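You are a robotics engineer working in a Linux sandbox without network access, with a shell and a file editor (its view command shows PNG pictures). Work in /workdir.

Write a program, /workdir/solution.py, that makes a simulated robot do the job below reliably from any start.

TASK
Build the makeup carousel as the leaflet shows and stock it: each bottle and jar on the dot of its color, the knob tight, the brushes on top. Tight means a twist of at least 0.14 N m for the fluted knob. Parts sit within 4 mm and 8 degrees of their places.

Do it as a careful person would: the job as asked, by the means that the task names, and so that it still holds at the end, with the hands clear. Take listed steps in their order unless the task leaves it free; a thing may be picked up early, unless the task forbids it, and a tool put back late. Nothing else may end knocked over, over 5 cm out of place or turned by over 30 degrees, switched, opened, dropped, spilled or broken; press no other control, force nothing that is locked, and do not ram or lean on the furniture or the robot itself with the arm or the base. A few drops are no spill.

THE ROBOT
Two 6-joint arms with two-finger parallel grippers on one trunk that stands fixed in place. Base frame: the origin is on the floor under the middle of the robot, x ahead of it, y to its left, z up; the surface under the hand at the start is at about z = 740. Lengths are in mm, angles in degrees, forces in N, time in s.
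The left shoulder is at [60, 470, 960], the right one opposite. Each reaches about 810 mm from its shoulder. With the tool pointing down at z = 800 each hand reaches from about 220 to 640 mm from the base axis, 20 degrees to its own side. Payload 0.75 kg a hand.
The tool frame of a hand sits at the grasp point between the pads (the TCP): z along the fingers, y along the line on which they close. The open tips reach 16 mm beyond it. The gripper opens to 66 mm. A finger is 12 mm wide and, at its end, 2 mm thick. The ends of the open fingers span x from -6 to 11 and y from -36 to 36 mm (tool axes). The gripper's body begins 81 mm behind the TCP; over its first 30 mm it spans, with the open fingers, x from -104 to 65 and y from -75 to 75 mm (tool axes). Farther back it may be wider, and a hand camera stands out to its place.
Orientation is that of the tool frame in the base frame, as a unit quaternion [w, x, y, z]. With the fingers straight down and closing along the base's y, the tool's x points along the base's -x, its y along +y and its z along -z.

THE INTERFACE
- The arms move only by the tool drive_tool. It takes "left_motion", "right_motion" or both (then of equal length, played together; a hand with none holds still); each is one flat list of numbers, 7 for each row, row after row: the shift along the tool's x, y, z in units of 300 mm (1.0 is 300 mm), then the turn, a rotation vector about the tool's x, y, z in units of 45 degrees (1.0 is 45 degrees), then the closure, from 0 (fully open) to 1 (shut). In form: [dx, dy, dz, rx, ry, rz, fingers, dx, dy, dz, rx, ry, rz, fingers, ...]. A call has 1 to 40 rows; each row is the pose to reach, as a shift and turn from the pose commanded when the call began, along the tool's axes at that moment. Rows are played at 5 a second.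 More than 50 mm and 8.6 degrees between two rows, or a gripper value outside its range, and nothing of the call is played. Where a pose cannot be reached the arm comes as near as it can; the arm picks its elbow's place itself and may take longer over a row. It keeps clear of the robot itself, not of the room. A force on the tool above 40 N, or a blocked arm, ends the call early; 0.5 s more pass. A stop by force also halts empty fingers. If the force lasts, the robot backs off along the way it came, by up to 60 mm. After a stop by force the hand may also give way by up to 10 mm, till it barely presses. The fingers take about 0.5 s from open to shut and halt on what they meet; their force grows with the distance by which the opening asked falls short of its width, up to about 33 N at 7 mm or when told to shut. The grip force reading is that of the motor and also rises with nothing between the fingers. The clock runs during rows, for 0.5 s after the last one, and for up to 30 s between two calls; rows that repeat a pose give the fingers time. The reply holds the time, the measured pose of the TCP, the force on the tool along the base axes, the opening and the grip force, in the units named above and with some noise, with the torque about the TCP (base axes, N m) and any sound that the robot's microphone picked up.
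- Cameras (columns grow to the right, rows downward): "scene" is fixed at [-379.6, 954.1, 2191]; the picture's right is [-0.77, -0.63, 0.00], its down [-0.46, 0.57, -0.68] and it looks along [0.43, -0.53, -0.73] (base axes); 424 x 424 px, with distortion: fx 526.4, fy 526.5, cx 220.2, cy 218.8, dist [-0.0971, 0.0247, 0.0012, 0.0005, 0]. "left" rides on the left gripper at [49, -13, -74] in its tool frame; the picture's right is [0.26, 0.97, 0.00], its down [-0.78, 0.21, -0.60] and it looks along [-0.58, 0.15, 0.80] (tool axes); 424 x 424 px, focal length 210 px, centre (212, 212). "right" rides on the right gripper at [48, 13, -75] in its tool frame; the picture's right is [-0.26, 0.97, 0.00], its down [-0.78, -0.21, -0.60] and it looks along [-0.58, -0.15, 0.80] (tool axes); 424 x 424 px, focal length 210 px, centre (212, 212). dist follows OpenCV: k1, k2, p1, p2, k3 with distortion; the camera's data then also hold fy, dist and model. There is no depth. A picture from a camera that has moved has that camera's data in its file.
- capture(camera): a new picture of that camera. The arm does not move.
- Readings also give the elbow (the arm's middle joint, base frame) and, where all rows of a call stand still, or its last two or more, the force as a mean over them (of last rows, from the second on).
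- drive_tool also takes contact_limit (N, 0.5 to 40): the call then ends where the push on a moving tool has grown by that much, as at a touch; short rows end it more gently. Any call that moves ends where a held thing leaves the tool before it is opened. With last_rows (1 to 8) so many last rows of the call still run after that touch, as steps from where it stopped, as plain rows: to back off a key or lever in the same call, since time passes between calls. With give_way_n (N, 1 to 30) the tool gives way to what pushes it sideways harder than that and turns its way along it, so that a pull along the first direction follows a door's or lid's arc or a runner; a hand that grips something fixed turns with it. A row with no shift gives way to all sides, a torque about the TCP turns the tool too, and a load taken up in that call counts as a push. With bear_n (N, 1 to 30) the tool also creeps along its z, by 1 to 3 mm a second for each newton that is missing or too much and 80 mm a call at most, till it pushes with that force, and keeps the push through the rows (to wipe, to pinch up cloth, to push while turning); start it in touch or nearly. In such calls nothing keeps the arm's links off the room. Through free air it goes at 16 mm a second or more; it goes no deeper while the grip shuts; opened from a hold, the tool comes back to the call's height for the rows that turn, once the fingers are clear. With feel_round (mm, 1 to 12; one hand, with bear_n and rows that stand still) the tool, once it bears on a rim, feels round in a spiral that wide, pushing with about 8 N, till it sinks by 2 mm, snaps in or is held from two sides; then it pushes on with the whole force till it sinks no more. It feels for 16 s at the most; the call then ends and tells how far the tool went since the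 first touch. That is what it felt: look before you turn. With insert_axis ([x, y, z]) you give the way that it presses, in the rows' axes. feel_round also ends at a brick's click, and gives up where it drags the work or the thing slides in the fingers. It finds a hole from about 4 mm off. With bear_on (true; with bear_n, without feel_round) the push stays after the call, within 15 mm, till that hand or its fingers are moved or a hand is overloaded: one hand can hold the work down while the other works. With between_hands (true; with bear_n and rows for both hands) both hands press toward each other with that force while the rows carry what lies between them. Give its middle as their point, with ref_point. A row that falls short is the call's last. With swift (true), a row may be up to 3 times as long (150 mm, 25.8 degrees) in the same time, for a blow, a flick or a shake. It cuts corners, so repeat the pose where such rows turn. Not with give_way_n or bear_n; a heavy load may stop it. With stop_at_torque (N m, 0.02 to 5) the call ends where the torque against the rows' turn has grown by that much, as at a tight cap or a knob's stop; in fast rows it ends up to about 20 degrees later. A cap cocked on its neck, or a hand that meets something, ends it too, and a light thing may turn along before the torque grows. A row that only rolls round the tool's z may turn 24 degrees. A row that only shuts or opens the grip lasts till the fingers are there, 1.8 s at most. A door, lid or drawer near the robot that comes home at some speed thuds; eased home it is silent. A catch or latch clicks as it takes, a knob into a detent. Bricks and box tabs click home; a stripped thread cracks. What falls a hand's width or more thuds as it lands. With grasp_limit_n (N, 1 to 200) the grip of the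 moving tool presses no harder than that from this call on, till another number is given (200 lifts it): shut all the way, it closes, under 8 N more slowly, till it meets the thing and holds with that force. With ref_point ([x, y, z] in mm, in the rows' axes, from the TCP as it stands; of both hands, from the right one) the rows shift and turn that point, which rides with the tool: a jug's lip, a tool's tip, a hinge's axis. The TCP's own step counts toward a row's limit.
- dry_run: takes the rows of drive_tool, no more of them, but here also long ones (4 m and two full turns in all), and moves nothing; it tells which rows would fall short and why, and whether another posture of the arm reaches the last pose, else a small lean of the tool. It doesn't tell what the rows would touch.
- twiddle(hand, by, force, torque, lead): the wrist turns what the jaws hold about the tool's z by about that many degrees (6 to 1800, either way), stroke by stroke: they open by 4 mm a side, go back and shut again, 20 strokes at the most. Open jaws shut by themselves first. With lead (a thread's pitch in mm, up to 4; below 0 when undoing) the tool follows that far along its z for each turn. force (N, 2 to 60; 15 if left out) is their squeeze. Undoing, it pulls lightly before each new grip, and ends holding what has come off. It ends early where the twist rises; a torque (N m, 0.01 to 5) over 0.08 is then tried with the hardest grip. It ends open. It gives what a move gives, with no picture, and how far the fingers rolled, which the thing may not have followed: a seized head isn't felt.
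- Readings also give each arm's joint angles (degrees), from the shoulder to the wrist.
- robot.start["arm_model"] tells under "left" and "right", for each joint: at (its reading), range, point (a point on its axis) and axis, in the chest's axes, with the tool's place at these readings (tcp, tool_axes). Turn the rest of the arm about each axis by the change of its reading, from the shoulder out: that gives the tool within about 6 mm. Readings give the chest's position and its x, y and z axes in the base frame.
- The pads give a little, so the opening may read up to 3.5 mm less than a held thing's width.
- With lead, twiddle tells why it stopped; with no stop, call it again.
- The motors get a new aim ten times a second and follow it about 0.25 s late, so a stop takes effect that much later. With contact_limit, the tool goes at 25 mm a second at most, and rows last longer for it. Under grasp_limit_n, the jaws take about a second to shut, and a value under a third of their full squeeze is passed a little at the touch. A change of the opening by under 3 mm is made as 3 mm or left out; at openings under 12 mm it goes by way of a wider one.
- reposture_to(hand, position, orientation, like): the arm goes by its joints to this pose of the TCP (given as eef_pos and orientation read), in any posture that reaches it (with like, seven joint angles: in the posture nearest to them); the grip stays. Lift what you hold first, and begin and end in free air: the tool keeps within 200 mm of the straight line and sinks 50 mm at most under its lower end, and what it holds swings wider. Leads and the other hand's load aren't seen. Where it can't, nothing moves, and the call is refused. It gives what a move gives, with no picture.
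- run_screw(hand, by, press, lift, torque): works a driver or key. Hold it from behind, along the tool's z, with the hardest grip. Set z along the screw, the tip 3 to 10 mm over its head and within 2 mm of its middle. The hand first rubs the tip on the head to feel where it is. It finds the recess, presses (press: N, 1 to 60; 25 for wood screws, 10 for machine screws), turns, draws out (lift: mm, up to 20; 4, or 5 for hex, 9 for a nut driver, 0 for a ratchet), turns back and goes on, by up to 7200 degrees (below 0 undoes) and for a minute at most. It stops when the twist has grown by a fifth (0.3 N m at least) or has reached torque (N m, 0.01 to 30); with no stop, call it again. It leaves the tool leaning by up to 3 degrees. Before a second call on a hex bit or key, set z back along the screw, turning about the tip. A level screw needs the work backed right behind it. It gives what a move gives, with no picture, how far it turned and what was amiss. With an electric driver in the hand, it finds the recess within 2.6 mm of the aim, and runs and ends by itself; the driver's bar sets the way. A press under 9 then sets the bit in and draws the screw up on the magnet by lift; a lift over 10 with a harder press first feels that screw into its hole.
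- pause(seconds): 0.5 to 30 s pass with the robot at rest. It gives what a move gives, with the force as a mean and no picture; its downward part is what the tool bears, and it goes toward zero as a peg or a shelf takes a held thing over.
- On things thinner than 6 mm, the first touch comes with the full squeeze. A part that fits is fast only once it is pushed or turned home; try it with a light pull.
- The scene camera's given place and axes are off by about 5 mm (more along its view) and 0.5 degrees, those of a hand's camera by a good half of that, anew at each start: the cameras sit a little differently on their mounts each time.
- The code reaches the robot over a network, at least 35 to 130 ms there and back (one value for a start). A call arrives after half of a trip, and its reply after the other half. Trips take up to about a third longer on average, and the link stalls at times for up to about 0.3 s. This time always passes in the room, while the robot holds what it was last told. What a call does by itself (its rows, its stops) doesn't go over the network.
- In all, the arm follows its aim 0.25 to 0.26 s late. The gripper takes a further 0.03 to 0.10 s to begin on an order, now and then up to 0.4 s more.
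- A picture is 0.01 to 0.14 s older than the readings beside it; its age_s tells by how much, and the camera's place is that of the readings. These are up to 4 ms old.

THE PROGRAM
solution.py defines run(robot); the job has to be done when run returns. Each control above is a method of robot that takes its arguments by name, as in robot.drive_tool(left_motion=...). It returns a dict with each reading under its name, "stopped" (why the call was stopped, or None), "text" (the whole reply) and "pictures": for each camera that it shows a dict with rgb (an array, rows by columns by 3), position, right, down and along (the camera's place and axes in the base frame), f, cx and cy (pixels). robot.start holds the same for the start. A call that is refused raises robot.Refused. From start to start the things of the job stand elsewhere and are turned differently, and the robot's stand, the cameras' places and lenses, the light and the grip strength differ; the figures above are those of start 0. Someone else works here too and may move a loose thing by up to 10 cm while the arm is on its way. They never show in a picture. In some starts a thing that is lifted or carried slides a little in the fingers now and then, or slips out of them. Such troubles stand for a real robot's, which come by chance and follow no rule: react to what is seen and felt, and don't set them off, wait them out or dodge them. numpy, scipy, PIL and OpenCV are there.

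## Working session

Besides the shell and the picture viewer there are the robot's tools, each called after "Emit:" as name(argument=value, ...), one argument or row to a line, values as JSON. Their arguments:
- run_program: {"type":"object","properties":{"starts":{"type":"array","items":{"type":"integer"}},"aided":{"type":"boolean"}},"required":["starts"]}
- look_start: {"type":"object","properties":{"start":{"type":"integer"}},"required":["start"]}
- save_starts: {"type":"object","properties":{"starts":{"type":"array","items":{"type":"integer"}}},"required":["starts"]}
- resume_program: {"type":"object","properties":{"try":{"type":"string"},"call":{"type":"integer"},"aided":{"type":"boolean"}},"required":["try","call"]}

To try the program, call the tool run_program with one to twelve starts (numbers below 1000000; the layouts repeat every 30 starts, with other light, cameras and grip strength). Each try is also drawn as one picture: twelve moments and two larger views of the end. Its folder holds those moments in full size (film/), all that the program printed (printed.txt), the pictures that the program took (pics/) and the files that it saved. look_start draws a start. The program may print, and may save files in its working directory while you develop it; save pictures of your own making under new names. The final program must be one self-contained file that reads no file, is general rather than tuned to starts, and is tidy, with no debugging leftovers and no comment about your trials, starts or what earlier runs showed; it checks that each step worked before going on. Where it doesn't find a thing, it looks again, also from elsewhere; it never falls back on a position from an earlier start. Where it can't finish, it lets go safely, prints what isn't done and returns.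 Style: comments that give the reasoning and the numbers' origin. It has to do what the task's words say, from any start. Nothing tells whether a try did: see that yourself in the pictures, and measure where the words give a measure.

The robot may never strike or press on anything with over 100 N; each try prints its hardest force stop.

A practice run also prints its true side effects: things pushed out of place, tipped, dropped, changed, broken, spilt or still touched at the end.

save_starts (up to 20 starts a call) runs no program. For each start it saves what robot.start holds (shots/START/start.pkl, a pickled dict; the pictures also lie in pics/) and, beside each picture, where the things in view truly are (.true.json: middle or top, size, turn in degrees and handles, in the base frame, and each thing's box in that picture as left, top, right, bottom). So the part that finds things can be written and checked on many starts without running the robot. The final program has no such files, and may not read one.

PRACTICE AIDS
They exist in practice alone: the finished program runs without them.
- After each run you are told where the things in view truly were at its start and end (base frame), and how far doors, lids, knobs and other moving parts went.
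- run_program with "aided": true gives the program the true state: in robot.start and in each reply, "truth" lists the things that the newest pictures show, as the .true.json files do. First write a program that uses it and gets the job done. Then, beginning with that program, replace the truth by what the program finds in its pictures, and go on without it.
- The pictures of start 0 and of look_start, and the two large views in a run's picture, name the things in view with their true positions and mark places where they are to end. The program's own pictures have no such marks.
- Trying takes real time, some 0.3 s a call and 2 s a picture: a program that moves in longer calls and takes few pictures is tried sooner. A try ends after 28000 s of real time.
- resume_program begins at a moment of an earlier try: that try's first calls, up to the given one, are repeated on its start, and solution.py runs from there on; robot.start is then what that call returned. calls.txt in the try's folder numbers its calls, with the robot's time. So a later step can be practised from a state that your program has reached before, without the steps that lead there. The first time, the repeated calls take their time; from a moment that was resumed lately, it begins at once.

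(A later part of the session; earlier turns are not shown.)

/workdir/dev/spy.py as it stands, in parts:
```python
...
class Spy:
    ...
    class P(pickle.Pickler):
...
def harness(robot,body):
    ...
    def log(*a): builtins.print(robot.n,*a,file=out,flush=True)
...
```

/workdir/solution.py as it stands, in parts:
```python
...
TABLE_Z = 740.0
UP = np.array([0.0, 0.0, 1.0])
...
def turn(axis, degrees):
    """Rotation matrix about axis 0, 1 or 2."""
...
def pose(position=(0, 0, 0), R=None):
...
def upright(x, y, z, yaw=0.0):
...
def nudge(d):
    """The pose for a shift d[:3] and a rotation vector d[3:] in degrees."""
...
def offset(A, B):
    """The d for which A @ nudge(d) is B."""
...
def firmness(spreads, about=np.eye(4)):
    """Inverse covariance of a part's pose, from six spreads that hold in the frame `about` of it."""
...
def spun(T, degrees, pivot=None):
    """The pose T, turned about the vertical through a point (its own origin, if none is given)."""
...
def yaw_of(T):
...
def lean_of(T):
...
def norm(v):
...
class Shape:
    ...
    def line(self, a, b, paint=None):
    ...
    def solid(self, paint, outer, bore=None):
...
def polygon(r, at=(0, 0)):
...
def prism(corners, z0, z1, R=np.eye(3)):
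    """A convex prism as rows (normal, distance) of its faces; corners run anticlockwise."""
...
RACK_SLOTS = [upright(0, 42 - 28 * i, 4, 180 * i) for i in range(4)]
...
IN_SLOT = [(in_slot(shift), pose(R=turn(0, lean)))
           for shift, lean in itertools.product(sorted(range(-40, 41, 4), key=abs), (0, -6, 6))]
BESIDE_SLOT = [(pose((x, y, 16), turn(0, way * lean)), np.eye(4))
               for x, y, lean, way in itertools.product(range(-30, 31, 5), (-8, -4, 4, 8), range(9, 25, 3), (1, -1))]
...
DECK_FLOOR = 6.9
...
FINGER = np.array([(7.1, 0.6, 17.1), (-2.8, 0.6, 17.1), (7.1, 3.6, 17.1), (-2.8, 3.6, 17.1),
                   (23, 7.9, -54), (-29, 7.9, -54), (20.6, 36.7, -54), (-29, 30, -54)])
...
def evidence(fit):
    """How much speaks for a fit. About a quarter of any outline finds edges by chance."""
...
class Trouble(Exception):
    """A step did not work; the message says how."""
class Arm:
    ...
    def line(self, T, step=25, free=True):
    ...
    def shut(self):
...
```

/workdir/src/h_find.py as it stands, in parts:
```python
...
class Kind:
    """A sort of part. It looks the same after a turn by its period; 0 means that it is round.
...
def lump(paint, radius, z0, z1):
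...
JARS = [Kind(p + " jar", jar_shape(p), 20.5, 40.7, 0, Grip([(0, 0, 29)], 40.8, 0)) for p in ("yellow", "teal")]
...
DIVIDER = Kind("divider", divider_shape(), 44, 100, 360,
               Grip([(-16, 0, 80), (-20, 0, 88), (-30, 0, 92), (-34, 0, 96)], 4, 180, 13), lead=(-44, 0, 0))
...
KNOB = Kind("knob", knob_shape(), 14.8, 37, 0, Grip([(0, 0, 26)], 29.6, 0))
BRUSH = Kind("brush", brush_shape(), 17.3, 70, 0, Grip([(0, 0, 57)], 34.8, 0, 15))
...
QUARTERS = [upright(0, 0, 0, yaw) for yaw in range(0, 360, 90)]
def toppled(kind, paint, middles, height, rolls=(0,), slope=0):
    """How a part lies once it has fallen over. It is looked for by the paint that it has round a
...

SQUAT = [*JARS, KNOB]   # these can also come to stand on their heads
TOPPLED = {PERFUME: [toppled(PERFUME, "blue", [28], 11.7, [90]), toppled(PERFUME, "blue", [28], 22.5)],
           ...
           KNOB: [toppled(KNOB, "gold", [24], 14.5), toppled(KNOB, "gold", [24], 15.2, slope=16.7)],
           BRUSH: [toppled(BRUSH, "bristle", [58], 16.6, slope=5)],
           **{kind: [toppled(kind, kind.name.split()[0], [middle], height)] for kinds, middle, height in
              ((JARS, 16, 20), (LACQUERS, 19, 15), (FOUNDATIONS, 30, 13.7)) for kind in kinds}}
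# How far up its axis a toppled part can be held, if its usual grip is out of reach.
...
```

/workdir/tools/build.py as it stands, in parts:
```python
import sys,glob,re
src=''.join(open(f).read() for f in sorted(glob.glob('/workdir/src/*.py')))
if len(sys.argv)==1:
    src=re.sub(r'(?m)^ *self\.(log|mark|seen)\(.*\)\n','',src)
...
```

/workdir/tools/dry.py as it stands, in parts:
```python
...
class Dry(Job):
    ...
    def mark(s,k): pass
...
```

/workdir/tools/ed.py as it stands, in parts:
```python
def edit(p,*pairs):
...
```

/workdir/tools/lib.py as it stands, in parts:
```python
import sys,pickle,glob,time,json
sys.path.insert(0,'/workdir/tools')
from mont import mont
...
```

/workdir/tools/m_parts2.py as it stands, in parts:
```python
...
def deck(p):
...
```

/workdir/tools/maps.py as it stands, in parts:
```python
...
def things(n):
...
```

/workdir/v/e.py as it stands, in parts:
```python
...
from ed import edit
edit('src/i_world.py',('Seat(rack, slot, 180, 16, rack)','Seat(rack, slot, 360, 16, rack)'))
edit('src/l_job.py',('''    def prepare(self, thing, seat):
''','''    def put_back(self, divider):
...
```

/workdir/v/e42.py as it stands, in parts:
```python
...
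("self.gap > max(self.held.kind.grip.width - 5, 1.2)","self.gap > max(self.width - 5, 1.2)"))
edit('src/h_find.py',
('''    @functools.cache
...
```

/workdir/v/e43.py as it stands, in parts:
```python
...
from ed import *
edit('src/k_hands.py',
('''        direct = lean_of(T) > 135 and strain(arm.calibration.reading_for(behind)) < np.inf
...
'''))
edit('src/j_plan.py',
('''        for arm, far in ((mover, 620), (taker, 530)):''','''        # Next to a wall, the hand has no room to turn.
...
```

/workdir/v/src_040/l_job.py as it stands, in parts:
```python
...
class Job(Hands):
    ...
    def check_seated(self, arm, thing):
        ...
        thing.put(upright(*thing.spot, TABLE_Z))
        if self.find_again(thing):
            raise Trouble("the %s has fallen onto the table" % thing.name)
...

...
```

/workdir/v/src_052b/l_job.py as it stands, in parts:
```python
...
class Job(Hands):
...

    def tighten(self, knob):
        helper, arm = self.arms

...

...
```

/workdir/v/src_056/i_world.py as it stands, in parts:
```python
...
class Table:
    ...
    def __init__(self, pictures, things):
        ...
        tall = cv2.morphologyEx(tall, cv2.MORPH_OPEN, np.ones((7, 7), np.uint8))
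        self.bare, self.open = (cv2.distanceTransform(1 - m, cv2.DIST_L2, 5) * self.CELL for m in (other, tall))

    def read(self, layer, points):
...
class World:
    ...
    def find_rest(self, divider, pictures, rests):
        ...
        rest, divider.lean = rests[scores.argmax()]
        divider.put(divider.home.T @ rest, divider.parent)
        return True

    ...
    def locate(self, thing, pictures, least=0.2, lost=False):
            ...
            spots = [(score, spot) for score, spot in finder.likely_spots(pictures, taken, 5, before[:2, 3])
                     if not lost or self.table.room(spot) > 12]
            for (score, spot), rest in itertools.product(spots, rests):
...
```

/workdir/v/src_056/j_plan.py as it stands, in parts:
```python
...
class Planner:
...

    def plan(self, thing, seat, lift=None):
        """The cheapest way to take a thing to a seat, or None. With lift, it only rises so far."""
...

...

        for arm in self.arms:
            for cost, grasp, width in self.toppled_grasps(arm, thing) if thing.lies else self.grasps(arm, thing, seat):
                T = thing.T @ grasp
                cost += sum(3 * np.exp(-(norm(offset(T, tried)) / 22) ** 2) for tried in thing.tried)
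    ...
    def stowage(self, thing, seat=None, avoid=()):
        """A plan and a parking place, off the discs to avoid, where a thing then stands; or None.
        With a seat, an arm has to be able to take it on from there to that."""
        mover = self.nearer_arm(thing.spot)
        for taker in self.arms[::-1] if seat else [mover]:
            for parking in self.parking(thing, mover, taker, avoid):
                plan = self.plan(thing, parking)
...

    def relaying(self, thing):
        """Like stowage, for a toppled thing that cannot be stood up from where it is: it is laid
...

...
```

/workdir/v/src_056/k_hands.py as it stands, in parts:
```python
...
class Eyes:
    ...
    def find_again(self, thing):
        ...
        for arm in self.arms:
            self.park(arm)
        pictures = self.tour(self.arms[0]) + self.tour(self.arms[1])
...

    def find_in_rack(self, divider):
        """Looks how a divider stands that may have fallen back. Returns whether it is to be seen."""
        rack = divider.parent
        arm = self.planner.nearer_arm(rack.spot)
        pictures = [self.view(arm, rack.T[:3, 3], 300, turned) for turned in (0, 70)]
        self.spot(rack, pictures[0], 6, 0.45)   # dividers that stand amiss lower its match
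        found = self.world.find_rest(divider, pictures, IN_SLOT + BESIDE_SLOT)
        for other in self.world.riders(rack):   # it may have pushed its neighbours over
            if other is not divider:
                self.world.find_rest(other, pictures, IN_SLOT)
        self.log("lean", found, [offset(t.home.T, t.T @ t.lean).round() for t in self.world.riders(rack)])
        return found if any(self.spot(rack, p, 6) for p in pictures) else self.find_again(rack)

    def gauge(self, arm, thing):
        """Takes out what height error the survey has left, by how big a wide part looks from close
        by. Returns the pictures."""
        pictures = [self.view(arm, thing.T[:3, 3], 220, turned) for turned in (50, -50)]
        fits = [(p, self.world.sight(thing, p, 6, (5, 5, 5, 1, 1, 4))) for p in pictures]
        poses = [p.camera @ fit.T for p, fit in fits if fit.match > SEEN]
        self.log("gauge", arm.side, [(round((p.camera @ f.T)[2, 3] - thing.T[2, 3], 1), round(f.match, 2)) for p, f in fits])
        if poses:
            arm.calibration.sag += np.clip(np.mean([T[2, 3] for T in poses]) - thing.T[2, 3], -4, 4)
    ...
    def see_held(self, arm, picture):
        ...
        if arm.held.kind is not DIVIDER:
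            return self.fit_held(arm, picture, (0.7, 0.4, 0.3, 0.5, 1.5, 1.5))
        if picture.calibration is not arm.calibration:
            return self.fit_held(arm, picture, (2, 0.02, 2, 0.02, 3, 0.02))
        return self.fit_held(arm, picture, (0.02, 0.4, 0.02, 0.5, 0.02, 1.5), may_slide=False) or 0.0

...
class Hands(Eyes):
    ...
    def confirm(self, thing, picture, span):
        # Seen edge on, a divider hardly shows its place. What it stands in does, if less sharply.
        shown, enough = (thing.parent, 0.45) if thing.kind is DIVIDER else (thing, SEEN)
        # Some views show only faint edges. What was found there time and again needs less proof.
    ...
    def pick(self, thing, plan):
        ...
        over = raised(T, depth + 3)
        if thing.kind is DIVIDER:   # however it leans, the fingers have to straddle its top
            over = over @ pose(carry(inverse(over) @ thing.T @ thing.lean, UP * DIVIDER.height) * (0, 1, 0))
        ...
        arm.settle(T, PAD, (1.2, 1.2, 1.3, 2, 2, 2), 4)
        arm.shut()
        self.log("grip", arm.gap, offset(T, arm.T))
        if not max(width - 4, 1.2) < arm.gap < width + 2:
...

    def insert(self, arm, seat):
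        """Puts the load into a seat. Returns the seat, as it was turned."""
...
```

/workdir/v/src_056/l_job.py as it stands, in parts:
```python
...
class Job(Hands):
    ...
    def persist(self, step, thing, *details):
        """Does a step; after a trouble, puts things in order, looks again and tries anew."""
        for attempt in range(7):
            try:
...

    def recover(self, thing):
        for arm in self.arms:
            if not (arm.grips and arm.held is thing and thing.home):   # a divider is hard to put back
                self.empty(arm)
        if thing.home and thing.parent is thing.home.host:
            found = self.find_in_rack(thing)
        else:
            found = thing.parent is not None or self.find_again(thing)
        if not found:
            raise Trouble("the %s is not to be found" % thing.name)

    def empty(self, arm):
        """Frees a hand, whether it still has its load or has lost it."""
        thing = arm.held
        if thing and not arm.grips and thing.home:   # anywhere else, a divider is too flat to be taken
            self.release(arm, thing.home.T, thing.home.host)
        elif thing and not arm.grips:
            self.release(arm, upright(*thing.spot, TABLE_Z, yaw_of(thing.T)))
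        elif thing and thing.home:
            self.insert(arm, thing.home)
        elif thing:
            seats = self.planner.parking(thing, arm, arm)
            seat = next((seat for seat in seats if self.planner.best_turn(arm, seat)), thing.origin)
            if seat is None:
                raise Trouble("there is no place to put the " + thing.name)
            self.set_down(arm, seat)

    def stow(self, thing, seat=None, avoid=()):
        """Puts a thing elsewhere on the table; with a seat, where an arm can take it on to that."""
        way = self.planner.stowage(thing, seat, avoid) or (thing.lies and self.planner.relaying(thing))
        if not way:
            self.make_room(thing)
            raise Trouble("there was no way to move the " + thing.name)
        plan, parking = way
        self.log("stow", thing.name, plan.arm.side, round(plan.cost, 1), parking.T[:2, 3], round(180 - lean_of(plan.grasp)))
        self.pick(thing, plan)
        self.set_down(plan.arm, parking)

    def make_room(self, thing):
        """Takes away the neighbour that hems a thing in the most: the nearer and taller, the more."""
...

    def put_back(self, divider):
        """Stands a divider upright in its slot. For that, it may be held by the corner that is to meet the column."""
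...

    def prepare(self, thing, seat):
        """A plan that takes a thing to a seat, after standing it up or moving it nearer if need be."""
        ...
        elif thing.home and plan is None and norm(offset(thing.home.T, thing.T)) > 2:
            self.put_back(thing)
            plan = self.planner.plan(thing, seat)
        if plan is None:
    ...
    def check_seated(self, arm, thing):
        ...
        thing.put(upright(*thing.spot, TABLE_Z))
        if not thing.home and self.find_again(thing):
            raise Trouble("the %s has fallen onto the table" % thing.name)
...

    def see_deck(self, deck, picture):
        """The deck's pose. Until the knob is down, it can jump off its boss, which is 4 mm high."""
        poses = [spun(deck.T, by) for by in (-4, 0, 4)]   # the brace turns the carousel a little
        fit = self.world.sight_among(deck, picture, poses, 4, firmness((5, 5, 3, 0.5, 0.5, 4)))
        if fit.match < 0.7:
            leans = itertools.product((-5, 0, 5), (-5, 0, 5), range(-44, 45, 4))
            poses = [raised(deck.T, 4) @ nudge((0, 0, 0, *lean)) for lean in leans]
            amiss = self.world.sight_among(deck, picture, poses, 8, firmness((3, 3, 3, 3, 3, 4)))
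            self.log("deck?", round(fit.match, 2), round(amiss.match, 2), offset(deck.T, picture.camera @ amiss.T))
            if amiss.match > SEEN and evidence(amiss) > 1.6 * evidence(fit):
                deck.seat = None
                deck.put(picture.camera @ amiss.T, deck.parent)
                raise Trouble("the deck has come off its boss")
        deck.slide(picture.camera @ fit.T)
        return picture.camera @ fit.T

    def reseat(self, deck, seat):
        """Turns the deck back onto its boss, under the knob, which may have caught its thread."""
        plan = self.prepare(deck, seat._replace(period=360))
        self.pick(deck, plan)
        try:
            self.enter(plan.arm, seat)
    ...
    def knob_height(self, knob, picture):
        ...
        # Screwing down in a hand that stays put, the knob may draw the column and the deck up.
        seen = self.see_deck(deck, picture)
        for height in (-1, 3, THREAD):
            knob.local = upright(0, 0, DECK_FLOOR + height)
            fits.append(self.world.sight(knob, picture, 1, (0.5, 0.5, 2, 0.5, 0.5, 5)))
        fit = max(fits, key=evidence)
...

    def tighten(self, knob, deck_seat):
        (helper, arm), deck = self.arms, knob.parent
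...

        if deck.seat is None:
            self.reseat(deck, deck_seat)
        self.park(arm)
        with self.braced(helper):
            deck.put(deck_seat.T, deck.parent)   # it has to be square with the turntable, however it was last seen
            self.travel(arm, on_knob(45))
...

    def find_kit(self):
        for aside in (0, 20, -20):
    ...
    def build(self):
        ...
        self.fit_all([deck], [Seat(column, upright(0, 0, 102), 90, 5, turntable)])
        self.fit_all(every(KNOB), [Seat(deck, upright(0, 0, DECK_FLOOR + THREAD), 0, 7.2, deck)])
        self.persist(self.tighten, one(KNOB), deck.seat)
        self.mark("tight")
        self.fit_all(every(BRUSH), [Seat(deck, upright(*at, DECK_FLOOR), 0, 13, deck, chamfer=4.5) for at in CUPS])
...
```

```bash
cd /workdir; cat > /tmp/e2.py <<'E'
import sys;sys.path.insert(0,'/workdir/tools')
from ed import *
# --- the table's extent
edit('src/i_world.py',
('''        self.bare, self.open = (cv2.distanceTransform(1 - m, cv2.DIST_L2, 5) * self.CELL for m in (other, tall))
''','''        beyond = cv2.morphologyEx(other, cv2.MORPH_OPEN, np.ones((13, 13), np.uint8))   # too big for a stray part
        self.bare, self.open, self.top = (cv2.distanceTransform(1 - m, cv2.DIST_L2, 5) * self.CELL
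                                          for m in (other, tall, beyond))
'''),
('if not lost or self.table.room(spot) > 12]','if not lost or self.table.read(self.table.top, spot) > 12]'),
('divider.put(divider.home.T @ rest, divider.parent)','divider.put(divider.home.T @ rest, divider.home.host)'))
# --- a flat divider
edit('src/h_find.py',
('''SQUAT = [*JARS, KNOB]''','''def fallen_divider():
    """The same for a divider, on either face. A circle of 41 mm fits into it; its corners reach to 70."""
    proxy = lump("pink", 38, 0, 4)
    proxy.solid(None, prism(polygon(64), 0, 3))
    rests = [quarter @ pose(UP * 2, turn(0, way)) @ pose((2, 0, -44)) for quarter in QUARTERS for way in (90, -90)]
    return Kind(DIVIDER.name, DIVIDER.shape, 52, 4, proxy=proxy), rests


SQUAT = [*JARS, KNOB]'''),
('''           BRUSH: [toppled(BRUSH, "bristle", [58], 16.6, slope=5)],
''','''           BRUSH: [toppled(BRUSH, "bristle", [58], 16.6, slope=5)],
           DIVIDER: [fallen_divider()],
'''))
edit('src/j_plan.py',
('''    def plan(self, thing, seat, lift=None):''','''    def edge_grasps(self, divider):
        """The same for a divider that lies flat. Only near its top is it narrow enough for the fingers,
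        between its tall and its slanted edge. These are 35.8 degrees apart, and each pad takes half of that."""
        down = -np.sign(divider.T[2, 1])
        between = pose((-17.9, 2 * down, 91), turn(1, -17.9))
        for tilt, way in itertools.product((45, 52, 59, 75, 90), (1, -1)):
            corner = FINGER[int(way > 0)] * (1, 0, 1)   # the one that comes down on the table
            yield (90 - tilt) / 15, between @ leaning((0, 0, 0), 90 * down + 90 - 90 * way, tilt * way) @ pose(-corner), 58

    def plan(self, thing, seat, lift=None):'''),
('''            for cost, grasp, width in self.toppled_grasps(arm, thing) if thing.lies else self.grasps(arm, thing, seat):
''','''            for cost, grasp, width in (self.grasps(arm, thing, seat) if not thing.lies else
                                       self.edge_grasps(thing) if thing.home else self.toppled_grasps(arm, thing)):
'''),
('''        With a seat, an arm has to be able to take it on from there to that."""
''','''        With a seat, an arm has to be able to take it on from there to that."""
        if thing.home:
            return self.racking(thing)
'''),
('''    def relaying(self, thing):''','''    def racking(self, divider):
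        """Like stowage: a divider stands only in a free slot of the rack, either way round."""
        taken = [t.home for t in self.world.riders(divider.home.host) if t is not divider]
        slots = [divider.home._replace(local=slot).turned(by) for slot in RACK_SLOTS for by in (0, 180)
                 if all(norm(home.local[:3, 3] - slot[:3, 3]) > 1 for home in taken)]
        ways = [(self.plan(divider, slot), slot) for slot in slots]
        return min((way for way in ways if way[0]), key=lambda way: way[0].cost, default=None)

    def relaying(self, thing):'''))
between('src/k_hands.py','    def find_in_rack','    def gauge','''    def find_in_rack(self, divider):
        """Looks how a divider stands that may have fallen back. If it has not, it is on the table."""
        rack, below = divider.home.host, upright(*divider.spot, TABLE_Z)
        if divider.parent is None:
            divider.put(divider.home.T, rack)
        arm = self.planner.nearer_arm(rack.spot)
        pictures = [self.view(arm, rack.T[:3, 3], 300, turned) for turned in (0, 70)]
        self.spot(rack, pictures[0], 6, 0.45)   # dividers that stand amiss lower its match
        found = self.world.find_rest(divider, pictures, IN_SLOT + BESIDE_SLOT)
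        for other in self.world.riders(rack):   # it may have pushed its neighbours over
            if other is not divider:
                self.world.find_rest(other, pictures, IN_SLOT)
        self.log("lean", found, [offset(t.home.T, t.T @ t.lean).round() for t in self.world.riders(rack)])
        if not found:
            divider.put(below)
            divider.lean = np.eye(4)
        if not any(self.spot(rack, p, 6) for p in pictures):
            self.find_again(rack)
            raise Trouble("the rack is not where it was")

''')
edit('src/k_hands.py',
('''            return self.fit_held(arm, picture, (0.7, 0.4, 0.3, 0.5, 1.5, 1.5))
''','''            return self.fit_held(arm, picture, (0.7, 0.4, 0.3, 0.5, 1.5, 1.5))
        if arm.width > DIVIDER.grip.width:   # by its edges, it is held at just two points
            return self.fit_held(arm, picture, (1.5, 1, 1.5, 2, 4, 2))
'''),
('''(thing.parent, 0.45) if thing.kind is DIVIDER else (thing, SEEN)''','''(thing.parent, 0.45) if thing.kind is DIVIDER and thing.parent else (thing, SEEN)'''),
('''        if thing.kind is DIVIDER:   # however it leans''','''        if thing.kind is DIVIDER and not thing.lies:   # however it leans'''),
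('''        arm.shut()
        self.log("grip"''','''        if thing.kind is DIVIDER and thing.lies:   # its edges are so low that the fingertips must touch the table
            arm.line(raised(T, -3), 4, free=False)
        arm.shut()
        self.log("grip"'''),
('''    def insert(self, arm, seat):''','''    def put_away(self, arm, seat):
        """Sets the load on the table, or a divider into a slot of the rack."""
        if seat.host:
            arm.held.home = seat
            self.insert(arm, seat)
        else:
            self.set_down(arm, seat)

    def insert(self, arm, seat):'''))
between('src/l_job.py','    def recover','    def make_room','''    def recover(self, thing):
        for arm in self.arms:
            if not (arm.grips and arm.held is thing and thing.home):   # a divider is hard to put back
                self.empty(arm)
        if thing.home and not thing.lies and thing.parent in (None, thing.home.host):
            self.find_in_rack(thing)
        if thing.parent is None and not self.find_again(thing):
            raise Trouble("the %s is not to be found" % thing.name)

    def empty(self, arm):
        """Frees a hand, whether it still has its load or has lost it."""
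        thing = arm.held
        if thing and not arm.grips:
            self.release(arm, upright(*thing.spot, TABLE_Z, yaw_of(thing.T)))
        elif thing:
            seats = [thing.home] if thing.home else self.planner.parking(thing, arm, arm)
            seat = next((seat for seat in seats if self.planner.best_turn(arm, seat)), thing.origin)
            if seat is None:
                raise Trouble("there is no place to put the " + thing.name)
            self.put_away(arm, seat)

    def stow(self, thing, seat=None, avoid=()):
        """Stands a thing elsewhere; with a seat, where an arm can take it on to that."""
        way = self.planner.stowage(thing, seat, avoid) or (thing.lies and self.planner.relaying(thing))
        if not way:
            self.make_room(thing)
            raise Trouble("there was no way to move the " + thing.name)
        plan, parking = way
        self.log("stow", thing.name, plan.arm.side, round(plan.cost, 1), parking.T[:2, 3], round(180 - lean_of(plan.grasp)))
        unsteady = thing.lies or thing.home
        self.pick(thing, plan)
        self.put_away(plan.arm, parking)
        if unsteady:   # it may have fallen over again
            self.recover(thing)

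''')
between('src/l_job.py','    def put_back','    def prepare','')
edit('src/l_job.py',
('''            self.put_back(thing)
''','''            self.stow(thing)   # for that, it may be held by the corner that is to meet the column
'''),
('if not thing.home and self.find_again(thing):','if self.find_again(thing):'),
('for attempt in range(7):','for attempt in range(9):'))
between('src/l_job.py','    def see_deck','    def reseat','''    def see_deck(self, deck, picture):
        """The deck's pose, or None if it has jumped off its boss, as it can until the knob is down.
        The boss is 4 mm high, and a deck that rides on it leans by 4 to 6 degrees."""
        poses = [spun(deck.T, by) for by in (-4, 0, 4)]   # the brace turns the carousel a little
        fit = self.world.sight_among(deck, picture, poses, 4, firmness((5, 5, 3, 0.5, 0.5, 4)))
        if fit.match < 0.7:
            leans = itertools.product((-5, 0, 5), (-5, 0, 5), range(-44, 45, 4))
            poses = [raised(deck.T, 4) @ nudge((0, 0, 0, *lean)) for lean in leans]
            amiss = self.world.sight_among(deck, picture, poses, 8, firmness((3, 3, 3, 3, 3, 4)))
            T = picture.camera @ amiss.T
            self.log("deck?", round(fit.match, 2), round(amiss.match, 2), offset(deck.T, T))
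            if amiss.match > SEEN and evidence(amiss) > 1.2 * evidence(fit):
                if lean_of(T) > 3.3 or abs(offset(deck.T, T)[5]) > 10:
                    deck.seat = None
                    deck.put(T, deck.parent)
                    return None
                fit = amiss
        deck.slide(picture.camera @ fit.T)
        return picture.camera @ fit.T

''')
edit('src/l_job.py',
('''        seen = self.see_deck(deck, picture)
''','''        seen = self.see_deck(deck, picture)
        if seen is None:
            raise Trouble("the deck has come off its boss")
'''),
('''    def tighten(self, knob, deck_seat):''','''    def tighten(self, knob):'''),
('''        if deck.seat is None:
            self.reseat(deck, deck_seat)
        self.park(arm)''','''        self.park(arm)'''),
('deck.put(deck_seat.T, deck.parent)   # it has to be','deck.put(deck.seat.T, deck.parent)   # it has to be'),
('''    def find_kit(self):''','''    def fasten(self, knob, deck, deck_seat):
        """Sets the knob on its stud and turns it tight, on a deck that is seen to be on its boss."""
        deck.seat = deck_seat
        deck.put(deck_seat.T, deck.parent)
        picture = self.view(self.planner.nearer_arm(deck.spot), deck.T[:3, 3], 200)
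        self.spot(deck_seat.guide, picture)
        if self.see_deck(deck, picture) is None:
            self.reseat(deck, deck_seat)
        self.fit(knob, Seat(deck, upright(0, 0, DECK_FLOOR + THREAD), 0, 7.2, deck))
        self.mark("knob")
        self.tighten(knob)

    def find_kit(self):'''),
('''        self.fit_all(every(KNOB), [Seat(deck, upright(0, 0, DECK_FLOOR + THREAD), 0, 7.2, deck)])
        self.persist(self.tighten, one(KNOB), deck.seat)
''','''        self.persist(self.fasten, one(KNOB), deck, deck.seat)
'''))
E
python3 /tmp/e2.py; python3 tools/build.py; awk 'length>120' solution.py; cat tools/lib.py; cat tools/lie1.py; cat dev/crook.py
```

```text
2780 lines
            yield (90 - tilt) / 15, between @ leaning((0, 0, 0), 90 * down + 90 - 90 * way, tilt * way) @ pose(-corner), 58
import sys,pickle,glob,time,json
sys.path.insert(0,'/workdir/tools')
from mont import mont
exec(compile(''.join(open(f).read() for f in sorted(glob.glob('/workdir/src/*.py'))),'/workdir/v/all.py','exec'))
open('/workdir/v/all.py','w').write(''.join(open(f).read() for f in sorted(glob.glob('/workdir/src/*.py'))))
np.set_printoptions(linewidth=200,suppress=True,precision=2)
def draw(p,items,size=620,box=None,gamma=.8):
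    px=np.vstack([p.outline(m[s],T)[0] for sh,T in items for m,s in [p.visible(sh,T)]]+[np.zeros((0,2))])
    if box is None: c=(px.min(0)+px.max(0))/2;r=(px.max(0)-px.min(0)).max()/2+8
    else: c=np.array(box[:2],float);r=box[2]
    z=size/2/r;M=np.array([[z,0,size/2-z*c[0]],[0,z,size/2-z*c[1]]])
    im=cv2.warpAffine((255*(np.asarray(p.data['rgb'])[...,::-1]/255)**gamma).astype('u1'),M,(size,size),flags=cv2.INTER_CUBIC)
    for q in px: cv2.circle(im,tuple(np.rint((q*z+M[:,2])*16).astype(int)),14,(0,0,255),-1,cv2.LINE_AA,4)
    return im
def survey_pictures(L):
    cal={s:Calibration(s) for s in SHOULDER};P=[];S0=[]
    for side in cal:
        S=[s for s in L["shots"] if s[0]==side];d=dict(S[0][3]["pictures"][side]);d["rgb"]=np.mean([s[3]["pictures"][side]["rgb"] for s in S],0)
        f=Picture(d,None,None).fit(fingers_shape(S[0][2]),inverse(camera_mount(side)),firmness(Calibration.SPREAD[12:]),reaches=(24,16,10,6,4,3,2,1.5,1.5))
        S0.append(Sighting(cal[side],S[0][1],None,f))
    adjust(S0,{})
    for side,q,gap,r in L["shots"]:
        p=Picture(r["pictures"][side],cal[side],q);p.cover_fingers(gap);P.append(p)
    return cal,P,S0
def load(run):
    f=open(f'/workdir/runs/{run}/log.pkl','rb');x=pickle.load(f);n=int(run.split('start')[1])
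    if isinstance(x,dict): return dict(x,n=n)
    L=dict(log=[x],states={},base=0,n=n)
    while 1:
        try: x=pickle.load(f)
        except Exception: return L
        L['states'].update(x) if isinstance(x,dict) else L['log'].append(x)
def truth(L):
    out={}
    for n,kw,r in L['log']:
        for t in r.get('truth') or []: out[(t['name'],*t['centre'])]=t
    return list(out.values())
exec(open('/workdir/dev/spy.py').read())
def state(run,key): return load_state(load(run)['states'][key][1],None)
def shots(run,h=None):
    """{call number: Picture} with the calibration of the run's last state"""
    L=load(run);h=h or load_state(list(L['states'].values())[-1][1],None);cal={a.side:a.calibration for a in h.arms};out={};last=L['log'][0][2]
    for i,(n,kw,r) in enumerate(L['log']):
        if n=='capture' and kw['camera']!='scene':
            s=kw['camera'];p=Picture(r['pictures'][s],cal[s],read_joints(s,last));p.gap=last[s+'_finger_gap'];p.cover_fingers(p.gap);out[i+L['base']]=p
        elif 'time' in r and 'left_eef_pos' in r: last=r
    return out
def bgr(p): return np.asarray(p.data['rgb'])[...,::-1].astype('u1').copy()
from lie import *
for n,seed in eval(sys.argv[1]): print(trial(n,seed),flush=True)
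def tell(job,robot,thing):
    r=robot.capture(camera='scene');rack=thing.home.host
    tr=[t['centre'] for t in r.get('truth') or [] if t['name']=='divider']
    job.log('TRUTH',tr,'MODEL',[carry(t.T@t.lean,(0,0,50)).round() for t in job.world.all(DIVIDER)])
def run(robot):
    def body(robot):
        rs=np.random.RandomState(int(abs(np.asarray(robot.start['pictures']['scene']['rgb']).sum()))%10**6)
        todo=[1]
        class Slippy(Job):
            def pick(s,thing,plan):
                if thing.kind is DIVIDER: tell(s,robot,thing)
                Job.pick(s,thing,plan)
                if thing.kind is DIVIDER and thing not in todo:
                    todo.append(thing);arm=plan.arm;T=arm.T
                    out=thing.T[:3,0]*np.sign(thing.T[:2,0]@(thing.spot-SHOULDER[arm.side][:2]))
                    sh=rs.choice([0,1,1,1,-.6])*rs.uniform(8,28);le=rs.choice([-4,4]);s.log('TEST drop',round(sh),le)
                    arm.line(raised(T,22),10)
                    lean=thing.T@pose(R=turn(0,le))@inverse(thing.T)
                    arm.line(shifted(lean@arm.T,out*sh),8)
                    arm.line(raised(arm.T,-4),8,free=False)
                    arm.open_to(arm.gap+14);arm.held=None
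                    try: arm.line(raised(arm.T,50),20)
                    finally: arm.held=thing;arm.shut()
                    raise Trouble('the %s slipped out of the fingers'%thing.name)
        Slippy.__qualname__='Slippy';globals()['Slippy']=Slippy
        job=Slippy(robot)
        for phase in (job.build,job.leave):
            try: phase()
            except Trouble as trouble: print("Giving up: %s."%trouble)
        print("Not done: "+"; ".join(job.undone()) if job.undone() else "The carousel is built and stocked.")
    harness(robot,body)
```

```bash
cd /workdir; cat tools/lie.py; cat tools/dry.py; ls runs/056_start152/pics | tail -22 | tr '\n' ' '
```

```text
"""planning only: how often a toppled thing can be stood up"""
from dry import *
def rests(kind):
    t=TOPPLED[kind];pass
    return [r for p,rs in t for r in rs]
def trial(n,seed):
    j=Dry(n);w=j.world;rs=np.random.RandomState(n*100+seed)
    for t in w.things: t.tried=[]
    kinds=[*LACQUERS,*FOUNDATIONS,PERFUME,COLUMN,BRUSH,BRUSH,KNOB,*JARS];kind=kinds[rs.randint(len(kinds))]
    th=w.all(kind);th=th[rs.randint(len(th))];at=th.spot.copy()
    spot,_=j.planner.site();j.planner.keep_clear=[(spot,TURNTABLE.radius+25)]
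    for _ in range(200):
        a=rs.uniform(0,360);r=rests(kind);d=rs.uniform(25,90)
        th.put(upright(*(at+turn(2,a+rs.normal()*20)[:2,0]*d),TABLE_Z,a)@r[rs.randint(len(r))])
        b=moved_balls(th.T,kind.balls)
        if w.clearance(b,[th])>1 and b[:,0].min()>185: break
    j.seen=lambda:tb.append([f.name for f in traceback.extract_tb(sys.exc_info()[2])][2:]);tb=[];said=[];globals()['print']=0
    import builtins;pr=builtins.print;builtins.print=lambda *a:said.append(a[0][a[0].index(':')+2:][:40])
    desc=(n,seed,kind.name,th.ball[0][:2].round(),round(wrap(heading(th.T[:2,2])-heading(th.spot-SHOULDER[j.planner.nearer_arm(th.spot).side][:2]))),round(norm(th.spot-SHOULDER[j.planner.nearer_arm(th.spot).side][:2])))
    def step(t):
        for _ in range(3):
            if t.lies: j.stow(t)
        if t.lies: raise Trouble('still lies')
    j.find_again=lambda t:True
    try: j.persist(step,th);ok=True
    except Trouble: ok=False
    builtins.print=pr;del globals()['print']
    return ok,desc,j.out,sorted(set(said)),sorted(j.warn)[:2]+(tb[-1] if not ok else [])
if __name__=='__main__':
    good=tot=0
    for n in range(int(sys.argv[1]),30,2):
        for seed in range(int(sys.argv[2])):
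            t0=time.time();ok,desc,out,said,warn=trial(n,seed);good+=ok;tot+=1
            if not ok or warn: print(ok,*desc,*out[:4],said,warn,round(time.time()-t0),flush=True)
    print(good,'of',tot)
"""whole job, planning only, on the true layouts"""
from t10 import *
import traceback,os
class Robot:
    Refused=KeyError
class DryArm(Arm):
    def __init__(s,side):
        s.side=side;s.skew=None;s.mate=None;s.calibration=Calibration(side);s.held=None;s.gap=66;s.q=solve_joints(side,rest_pose(side));s.closure=0;s.aim=s.q;s.bias=np.zeros(6)
        s.reply=collections.defaultdict(int);s.width=s.wide=4
    def track(s,readings,free=True):
        for q in readings:
            assert np.isfinite(q).all()
            if q[2]<8 or q[1]>69.8 or abs(q[5])>173 or q[4]>124 or q[4]<6 or abs(q[3])>130: s.job.warn.add('limit %s %s'%(s.job.now,q.round()//10*10))
        if np.abs(np.diff([s.q]+list(readings),axis=0)).max()>25: s.job.warn.add('jump '+s.job.now)
        s.q=readings[-1];s.job.rows+=len(readings)
    def open_to(s,gap): s.closure=1-min(gap,OPEN)/OPEN;s.gap=gap if gap else s.wide-1
    def shut(s,f=0): s.open_to(0)
    def relax(s): pass
    def roll(s,a): return 0
    def look(s): return None
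    def take_aim(s): pass
class Dry(Job):
    def __init__(s,n):
        h=load_state(open('/workdir/v/sv%d.pkl'%n,'rb').read(),None);s.world=h.world;s.arms=[DryArm('left'),DryArm('right')]
        for a,b in zip(s.arms,h.arms): a.calibration=b.calibration;a.calibration.values[1]+=float(os.environ.get("SH",0));a.q=a.reading_for(rest_pose(a.side))
        s.planner=Planner(s.world,s.arms);s.tight=False;s.patience=40;s.out=[];s.warn=set();s.rows=0;s.now=''
        for a in s.arms: a.job=s
        s.arms[0].mate,s.arms[1].mate=s.arms[::-1]
    def survey(s,a): pass
    def seen(s): raise
    def gauge(s,arm,t):
        for a in(50,-50): s.view(arm,t.T[:3,3],220,a)
        return []
    def mark(s,k): pass
    def log(s,*a):
        if a[0] in('plan','stow'): s.out.append('%s%s:%s%.0f'%('>'*(a[0]=='stow'),a[1].split()[-1][:3],a[2][0],a[3]))
    def spot(s,*a): return True
    def see_held(s,*a): return 0
    def realign(s,*a): pass
    def post(s,arm,seat):
        T=s.planner.lookout(arm.mate,arm,seat)
        if T is None: s.warn.add('no lookout');return
        cam=(T@camera_mount('left'))[:3,3]-carry(seat.T,(0,0,100));s.out.append('[%d %.2f]'%(norm(cam),abs(unit(cam)@seat.T[:3,1])));s.travel(arm.mate,T)
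    def pick(s,thing,plan): s.now=thing.name;plan.arm.wide=plan.width;super().pick(thing,plan)
    def release(s,arm,*a): super().release(arm,*a);arm.wide=4
    def see_pressing(s,*a): return np.zeros(6),0
    def lower(s,arm,seat): arm.line(s.at(arm,seat,0));return 0
    def check_seated(s,*a): pass
    def knob_height(s,*a): return 0
    def stroke(s,*a): return True
Dry.pockets_=None
World.dot_colour=lambda s,at,p:np.array(PAINTS[dict(zip([a for a,_ in POCKETS],"yellow teal purple red blue tan brown".split()))[at]])
if __name__=='__main__':
    for n in map(int,sys.argv[1:]):
        t0=time.time();j=Dry(n);err=''
        try: j.build()
        except Trouble as e: err='TROUBLE %s %s %s'%(j.now,e,[f.name for f in traceback.extract_tb(e.__traceback__)][2:])
        except Exception: err=traceback.format_exc()[-600:]
        f=j.world.one(FOOT).spot;print(n,[round(norm(f-SHOULDER[s][:2])) for s in SHOULDER],*j.out,j.rows,round(time.time()-t0),sorted(j.warn)[:3] or '',err,flush=True)
519_right.json 519_right.png 522_right.json 522_right.png 525_right.json 525_right.png 528_right.json 528_right.png 531_right.json 531_right.png 535_right.json 535_right.png 538_right.json 538_right.png 541_right.json 541_right.png 544_right.json 544_right.png 547_right.json 547_right.png 550_right.json 550_right.png 
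```

```bash
cd /workdir; python3 - <<'E'
import sys;sys.path.insert(0,'/workdir/tools')
from ed import *
edit('src/j_plan.py',('''            yield (90 - tilt) / 15, between @ leaning((0, 0, 0), 90 * down + 90 - 90 * way, tilt * way) @ pose(-corner), 58
''','''            grasp = between @ leaning((0, 0, 0), 90 * (down + 1 - way), tilt * way) @ pose(-corner)
            yield (90 - tilt) / 15, grasp, 58
'''))
E
cat > tools/flat.py <<'E'
"""planning only: how often a flat divider gets back into the rack"""
from dry import *
import builtins
class Stop(Exception): pass
class D(Dry):
    def see_deck(s,d,p): return d.T
    def fit_all(s,things,seats):
        if things[0].kind is DIVIDER: raise Stop
        super().fit_all(things,seats)
    def recover(s,t): pass
    def log(s,*a):
        if a[0]=='stow': s.out.append('%s:%s%.0f/%d'%(a[1].split()[-1][:3],a[2][0],a[3],a[5]))
def prep(n):
    j=D(n)
    for t in j.world.things: t.tried=[]
    try: j.build()
    except Stop: pass
    return j
if __name__=='__main__':
  good=tot=0
  for n in eval(sys.argv[1]):
    j=prep(n);w=j.world;rs=np.random.RandomState(n);rack=w.one(EMPTY_RACK);tt=w.one(TURNTABLE)
    saved=[(t,t.parent,t.local,t.home) for t in w.things]
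    for k in range(int(sys.argv[2])):
        for t,p,l,h in saved: t.parent,t.local,t.home,t.tried=p,l,h,[]
        for a in j.arms: a.held=None;a.q=a.reading_for(rest_pose(a.side));a.gap=66
        ds=w.all(DIVIDER);order=rs.permutation(4);th=ds[order[0]]
        for i in order[1:1+rs.randint(4)]: ds[i].put(upright(0,2000,0))
        for _ in range(300):
            at=rack.spot+(tt.spot-rack.spot)*rs.uniform(0,1)+rs.normal(size=2)*60
            th.put(upright(*at,TABLE_Z,rs.uniform(0,360))@TOPPLED[DIVIDER][0][1][rs.randint(8)])
            b=moved_balls(th.T,DIVIDER.balls)
            if w.clearance(b,[th])>1 and b[:,0].min()>185 and norm(at-tt.spot)>150: break
        j.out=[];j.patience=40;j.warn=set();t0=time.time();said=[];j.seen=lambda:None
        desc=(n,th.ball[0][:2].round(),round(wrap(heading(th.T[:2,2])-heading(th.spot-SHOULDER['right'][:2]))),round(norm(th.ball[0][:2]-SHOULDER['right'][:2])))
        pr=builtins.print;builtins.print=lambda *a:said.append(a[0][a[0].index(':')+2:][:40])
        def step(t):
            for _ in range(3):
                if t.lies: j.stow(t)
            if t.lies: raise Trouble('still lies')
        j.patience=4
        try: j.persist(step,th);ok=True
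        except Trouble: ok=False
        builtins.print=pr;good+=ok;tot+=1
        print(ok,*desc,*j.out[:5],sorted(set(said)),sorted(j.warn)[:2],round(time.time()-t0),flush=True)
  print(good,'of',tot)
E
cd tools; (timeout 500 python3 flat.py "[2,4,6,8]" 4 > /tmp/f1.txt 2>&1 &) ; timeout 500 python3 flat.py "[1,3,5,7]" 4; sleep 5; cat /tmp/f1.txt
```

```text
True 1 [ 578. -239.] 96 567 div:r2/90 div:r7/61 [] [] 4
False 1 [ 351. -221.] 22 383 dec:r0/20 dec:r0/0 dec:r0/0 dec:r0/0 ['there was no way to move the divider.'] [] 28
False 1 [ 381. -373.] 15 335 dec:r0/20 dec:r0/0 dec:r0/0 dec:r0/0 ['there was no way to move the divider.'] [] 31
False 1 [446. 127.] 172 711 dec:r0/20 bru:l0/0 bru:l0/0 bru:l0/0 ['there was no way to move the divider.'] [] 8
True 3 [ 429. -194.] -112 461 div:r9/48 [] [] 0
True 3 [ 410. -339.] -41 374 div:r0/90 div:r7/61 [] [] 1
True 3 [ 418. -237.] -109 427 div:r0/90 div:r9/48 [] [] 1
True 3 [ 443. -296.] 143 421 div:r6/61 [] [] 0
True 5 [ 314. -174.] -146 390 div:r1/90 div:r6/54 [] [] 0
False 5 [ 284. -183.] 54 364 dec:r0/20 dec:r0/0 dec:r0/0 dec:r0/0 ['there was no way to move the divider.'] [] 31
False 5 [517.  78.] 157 713 dec:r0/20 kno:l0/0 kno:l0/0 kno:l0/0 ['there was no way to move the divider.'] [] 9
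False 5 [ 339. -178.] -77 404 dec:r0/20 dec:r0/0 dec:r0/0 dec:r0/0 ['there was no way to move the divider.'] [] 32
True 7 [ 351. -253.] -1 363 div:r0/90 div:r5/61 [] [] 1
False 7 [ 462. -226.] -120 471 dec:r0/0 kno:r0/10 kno:r0/10 kno:r0/10 ['there was no way to move the divider.'] [] 10
True 7 [ 427. -211.] -22 449 div:r0/90 div:r7/61 [] [] 1
True 7 [ 364. -272.] 123 363 div:r5/61 [] [] 0
9 of 16
False 2 [ 354. -198.] 98 400 kno:r0/0 kno:r0/0 kno:r0/0 kno:r0/0 ['there was no way to move the divider.'] [] 7
False 2 [ 407. -165.] 42 462 kno:r0/0 kno:r0/0 kno:r0/0 kno:r0/0 ['there was no way to move the divider.'] [] 7
False 2 [ 521. -154.] 27 559 dec:r0/28 kno:r0/0 kno:r0/0 kno:r0/0 ['there was no way to move the divider.'] [] 4
True 2 [ 467. -190.] 48 494 div:r0/90 div:r5/61 [] [] 1
True 4 [ 553. -305.] 175 520 div:r9/61 [] [] 0
True 4 [ 462. -245.] 18 461 div:r0/90 div:r7/48 [] [] 1
True 4 [ 509. -209.] -96 520 div:r5/54 [] [] 1
False 4 [ 432. -162.] 77 483 dec:r0/20 dec:r0/0 dec:r0/0 dec:r0/0 ['there was no way to move the divider.'] [] 36
True 6 [ 405. -206.] -60 434 div:r5/61 [] [] 0
True 6 [ 453. -230.] 101 460 div:r0/90 div:r5/61 [] [] 1
False 6 [ 659. -245.] -74 640 dec:r0/0 kno:r1/36 kno:r0/0 kno:r0/0 ['there was no way to move the divider.'] [] 9
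True 6 [ 402. -206.] -148 432 div:r0/90 div:r5/61 [] [] 1
True 8 [ 490. -136.] -156 544 div:r7/61 [] [] 0
True 8 [ 445. -191.] -30 475 div:r11/61 [] [] 0
True 8 [ 459. -283.] 90 441 div:r0/90 div:r5/61 [] [] 0
True 8 [ 445. -235.] 75 451 div:r0/90 div:r10/61 [] [] 1
11 of 16
```

```bash
cd /workdir; cat > dev/flat.py <<'E'
def tell(job,robot,thing):
    r=robot.capture(camera='scene')
    job.log('TRUTH',[(t['centre'],t.get('tilt')) for t in r.get('truth') or [] if t['name']=='divider'],'MODEL',thing.ball[0].round(),round(lean_of(thing.T)))
def run(robot):
    def body(robot):
        rs=np.random.RandomState(int(abs(np.asarray(robot.start['pictures']['scene']['rgb']).sum()))%10**6)
        job=Job(robot);job.find_kit();job.mark('survey');w=job.world;P=job.planner;arm=job.arms[1];res=[]
        for thing in [w.all(DIVIDER)[i] for i in (0,3)]:
            n=[0]
            def step(thing):
                n[0]+=1
                if n[0]==1:
                    seats=P.parking(thing,arm,arm,lying=True)
                    plan,seat=next((p,s) for s in seats for p in [P.plan(thing,s)] if p and p.arm is arm)
                    job.pick(thing,plan);seat=P.best_turn(arm,seat)
                    way=rs.choice([-1,1]);seat=seat._replace(local=seat.T@pose((0,-way*40,0)))
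                    job.travel(arm,job.at(arm,seat,25));arm.line(seat.T@pose((0,0,8),turn(0,-way*18))@inverse(thing.local),10)
                    arm.open_to(OPEN);arm.held=None
                    try: arm.line(raised(arm.T,60),20)
                    finally: arm.held=thing;arm.shut()
                    raise Trouble('dropped for the test')
                tell(job,robot,thing);job.mark('found')
                for _ in range(3):
                    if thing.lies: job.stow(thing)
                if thing.lies: raise Trouble('still lies')
            job.log('TEST');job.patience=4
            try: job.persist(step,thing);res.append(('ok',n[0]))
            except Trouble as e:
                res.append(('failed',n[0]))
                if arm.held: job.release(arm,arm.held.T)
            tell(job,robot,thing);job.mark('tested')
        print(res)
    harness(robot,body)
E
python3 tools/build.py flat
```

```text
2885 lines
```

Emit:
run_program(
  starts=[4,8],
  aided=true,
)

```text
start 4: the program ran to its end; ended at 374 s after 166 calls; force stops 0; side effects: none; picture: runs/057_start4/film.png
truly, at the start (base frame, mm): carousel foot middle [497.0, -5.0, 766.0], turned -97.0 degrees; glide ring middle [313.0, -165.0, 746.0], turned 72.0 degrees; big turntable middle [513.0, 223.0, 759.0], turned 96.0 degrees; nail lacquer middle [420.0, -165.0, 777.0], turned -10.0 degrees; nail lacquer middle [413.0, -414.0, 777.0], turned -49.0 degrees; balm jar middle [323.0, 79.0, 760.0], turned 25.0 degrees; balm jar middle [310.0, -345.0, 760.0], turned -120.0 degrees; foundation bottle middle [533.0, -133.0, 781.0], turned -96.0 degrees; perfume bottle middle [444.0, -296.0, 779.0], turned -148.0 degrees; grooved column middle [322.0, 181.0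, 801.0], turned -135.0 degrees; divider middle [628.0, -381.0, 794.0], turned 16.0 degrees; divider middle [635.0, -408.0, 794.0], turned -164.0 degrees; divider middle [643.0, -435.0, 794.0], turned 16.0 degrees; divider middle [650.0, -462.0, 794.0], turned -164.0 degrees; top deck middle [659.0, -221.0, 750.0], turned -66.0 degrees; kabuki brush middle [437.0, 391.0, 775.0], turned 69.0 degrees
truly, at the end (base frame, mm): carousel foot middle [497.0, -5.0, 766.0], turned -97.0 degrees; big turntable middle [513.0, 223.0, 759.0], turned 96.0 degrees; nail lacquer middle [420.0, -165.0, 777.0], turned -10.0 degrees; nail lacquer middle [413.0, -414.0, 777.0], turned -49.0 degrees; balm jar middle [323.0, 79.0, 760.0], turned 25.0 degrees; balm jar middle [310.0, -345.0, 760.0], turned -120.0 degrees; foundation bottle middle [289.0, -481.0, 781.0], turned -112.0 degrees; foundation bottle middle [533.0, -133.0, 781.0], turned -96.0 degrees; perfume bottle middle [444.0, -296.0, 779.0], turned -148.0 degrees; grooved column middle [322.0, 181.0, 801.0], turned -135.0 degrees; divider middle [473.0, -532.0, 742.0], turned 32.0 degrees; divider middle [635.0, -408.0, 794.0], turned -164.0 degrees; divider middle [643.0, -435.0, 794.0], turned 16.0 degrees; divider middle [603.0, -608.0, 742.0], turned 118.0 degrees; top deck middle [659.0, -221.0, 750.0], turned -66.0 degrees; kabuki brush middle [437.0, 391.0, 775.0], turned 69.0 degrees
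163 Try 3 with the divider: no free way for the right arm.
164 Try 2 with the divider: the divider would not go into its place.
166 [('failed', 4), ('failed', 2)]

start 8: the program ran to its end; ended at 516 s after 252 calls; force stops 0; side effects: none; picture: runs/057_start8/film.png
truly, at the start (base frame, mm): carousel foot middle [607.0, 108.0, 766.0], turned 81.0 degrees; glide ring middle [368.0, -98.0, 746.0], turned 149.0 degrees; big turntable middle [581.0, 392.0, 759.0], turned -97.0 degrees; nail lacquer middle [448.0, 5.0, 777.0], turned -80.0 degrees; nail lacquer middle [550.0, -39.0, 777.0], turned -48.0 degrees; balm jar middle [494.0, -407.0, 760.0], turned 72.0 degrees; balm jar middle [344.0, -257.0, 760.0], turned -110.0 degrees; foundation bottle middle [481.0, -174.0, 781.0], turned -111.0 degrees; foundation bottle middle [474.0, -272.0, 781.0], turned -130.0 degrees; perfume bottle middle [401.0, -187.0, 779.0], turned -10.0 degrees; grooved column middle [376.0, 153.0, 801.0], turned 164.0 degrees; divider middle [636.0, -326.0, 794.0], turned 4.0 degrees; divider middle [638.0, -354.0, 794.0], turned -176.0 degrees; divider middle [640.0, -382.0, 794.0], turned 4.0 degrees; divider middle [642.0, -410.0, 794.0], turned -176.0 degrees; top deck middle [670.0, -194.0, 750.0], turned -103.0 degrees
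truly, at the end (base frame, mm): carousel foot middle [607.0, 108.0, 766.0], turned 81.0 degrees; glide ring middle [368.0, -98.0, 746.0], turned 149.0 degrees; big turntable middle [581.0, 392.0, 759.0], turned -97.0 degrees; nail lacquer middle [448.0, 5.0, 777.0], turned -80.0 degrees; nail lacquer middle [550.0, -39.0, 777.0], turned -48.0 degrees; balm jar middle [423.0, -370.0, 760.0], turned 69.0 degrees; balm jar middle [344.0, -257.0, 760.0], turned -110.0 degrees; foundation bottle middle [481.0, -174.0, 781.0], turned -111.0 degrees; foundation bottle middle [474.0, -272.0, 781.0], turned -130.0 degrees; perfume bottle middle [401.0, -187.0, 779.0], turned -10.0 degrees; grooved column middle [376.0, 153.0, 801.0], turned 164.0 degrees; divider middle [523.0, -519.0, 742.0], turned 19.0 degrees; divider middle [638.0, -354.0, 794.0], turned -176.0 degrees; divider middle [640.0, -382.0, 794.0], turned 4.0 degrees; divider middle [332.0, -404.0, 742.0], turned 101.0 degrees; top deck middle [670.0, -194.0, 750.0], turned -103.0 degrees
229 Try 3 with the divider: the fingers missed the divider.
250 Try 4 with the divider: the fingers missed the divider.
252 [('failed', 4), ('failed', 4)]
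```

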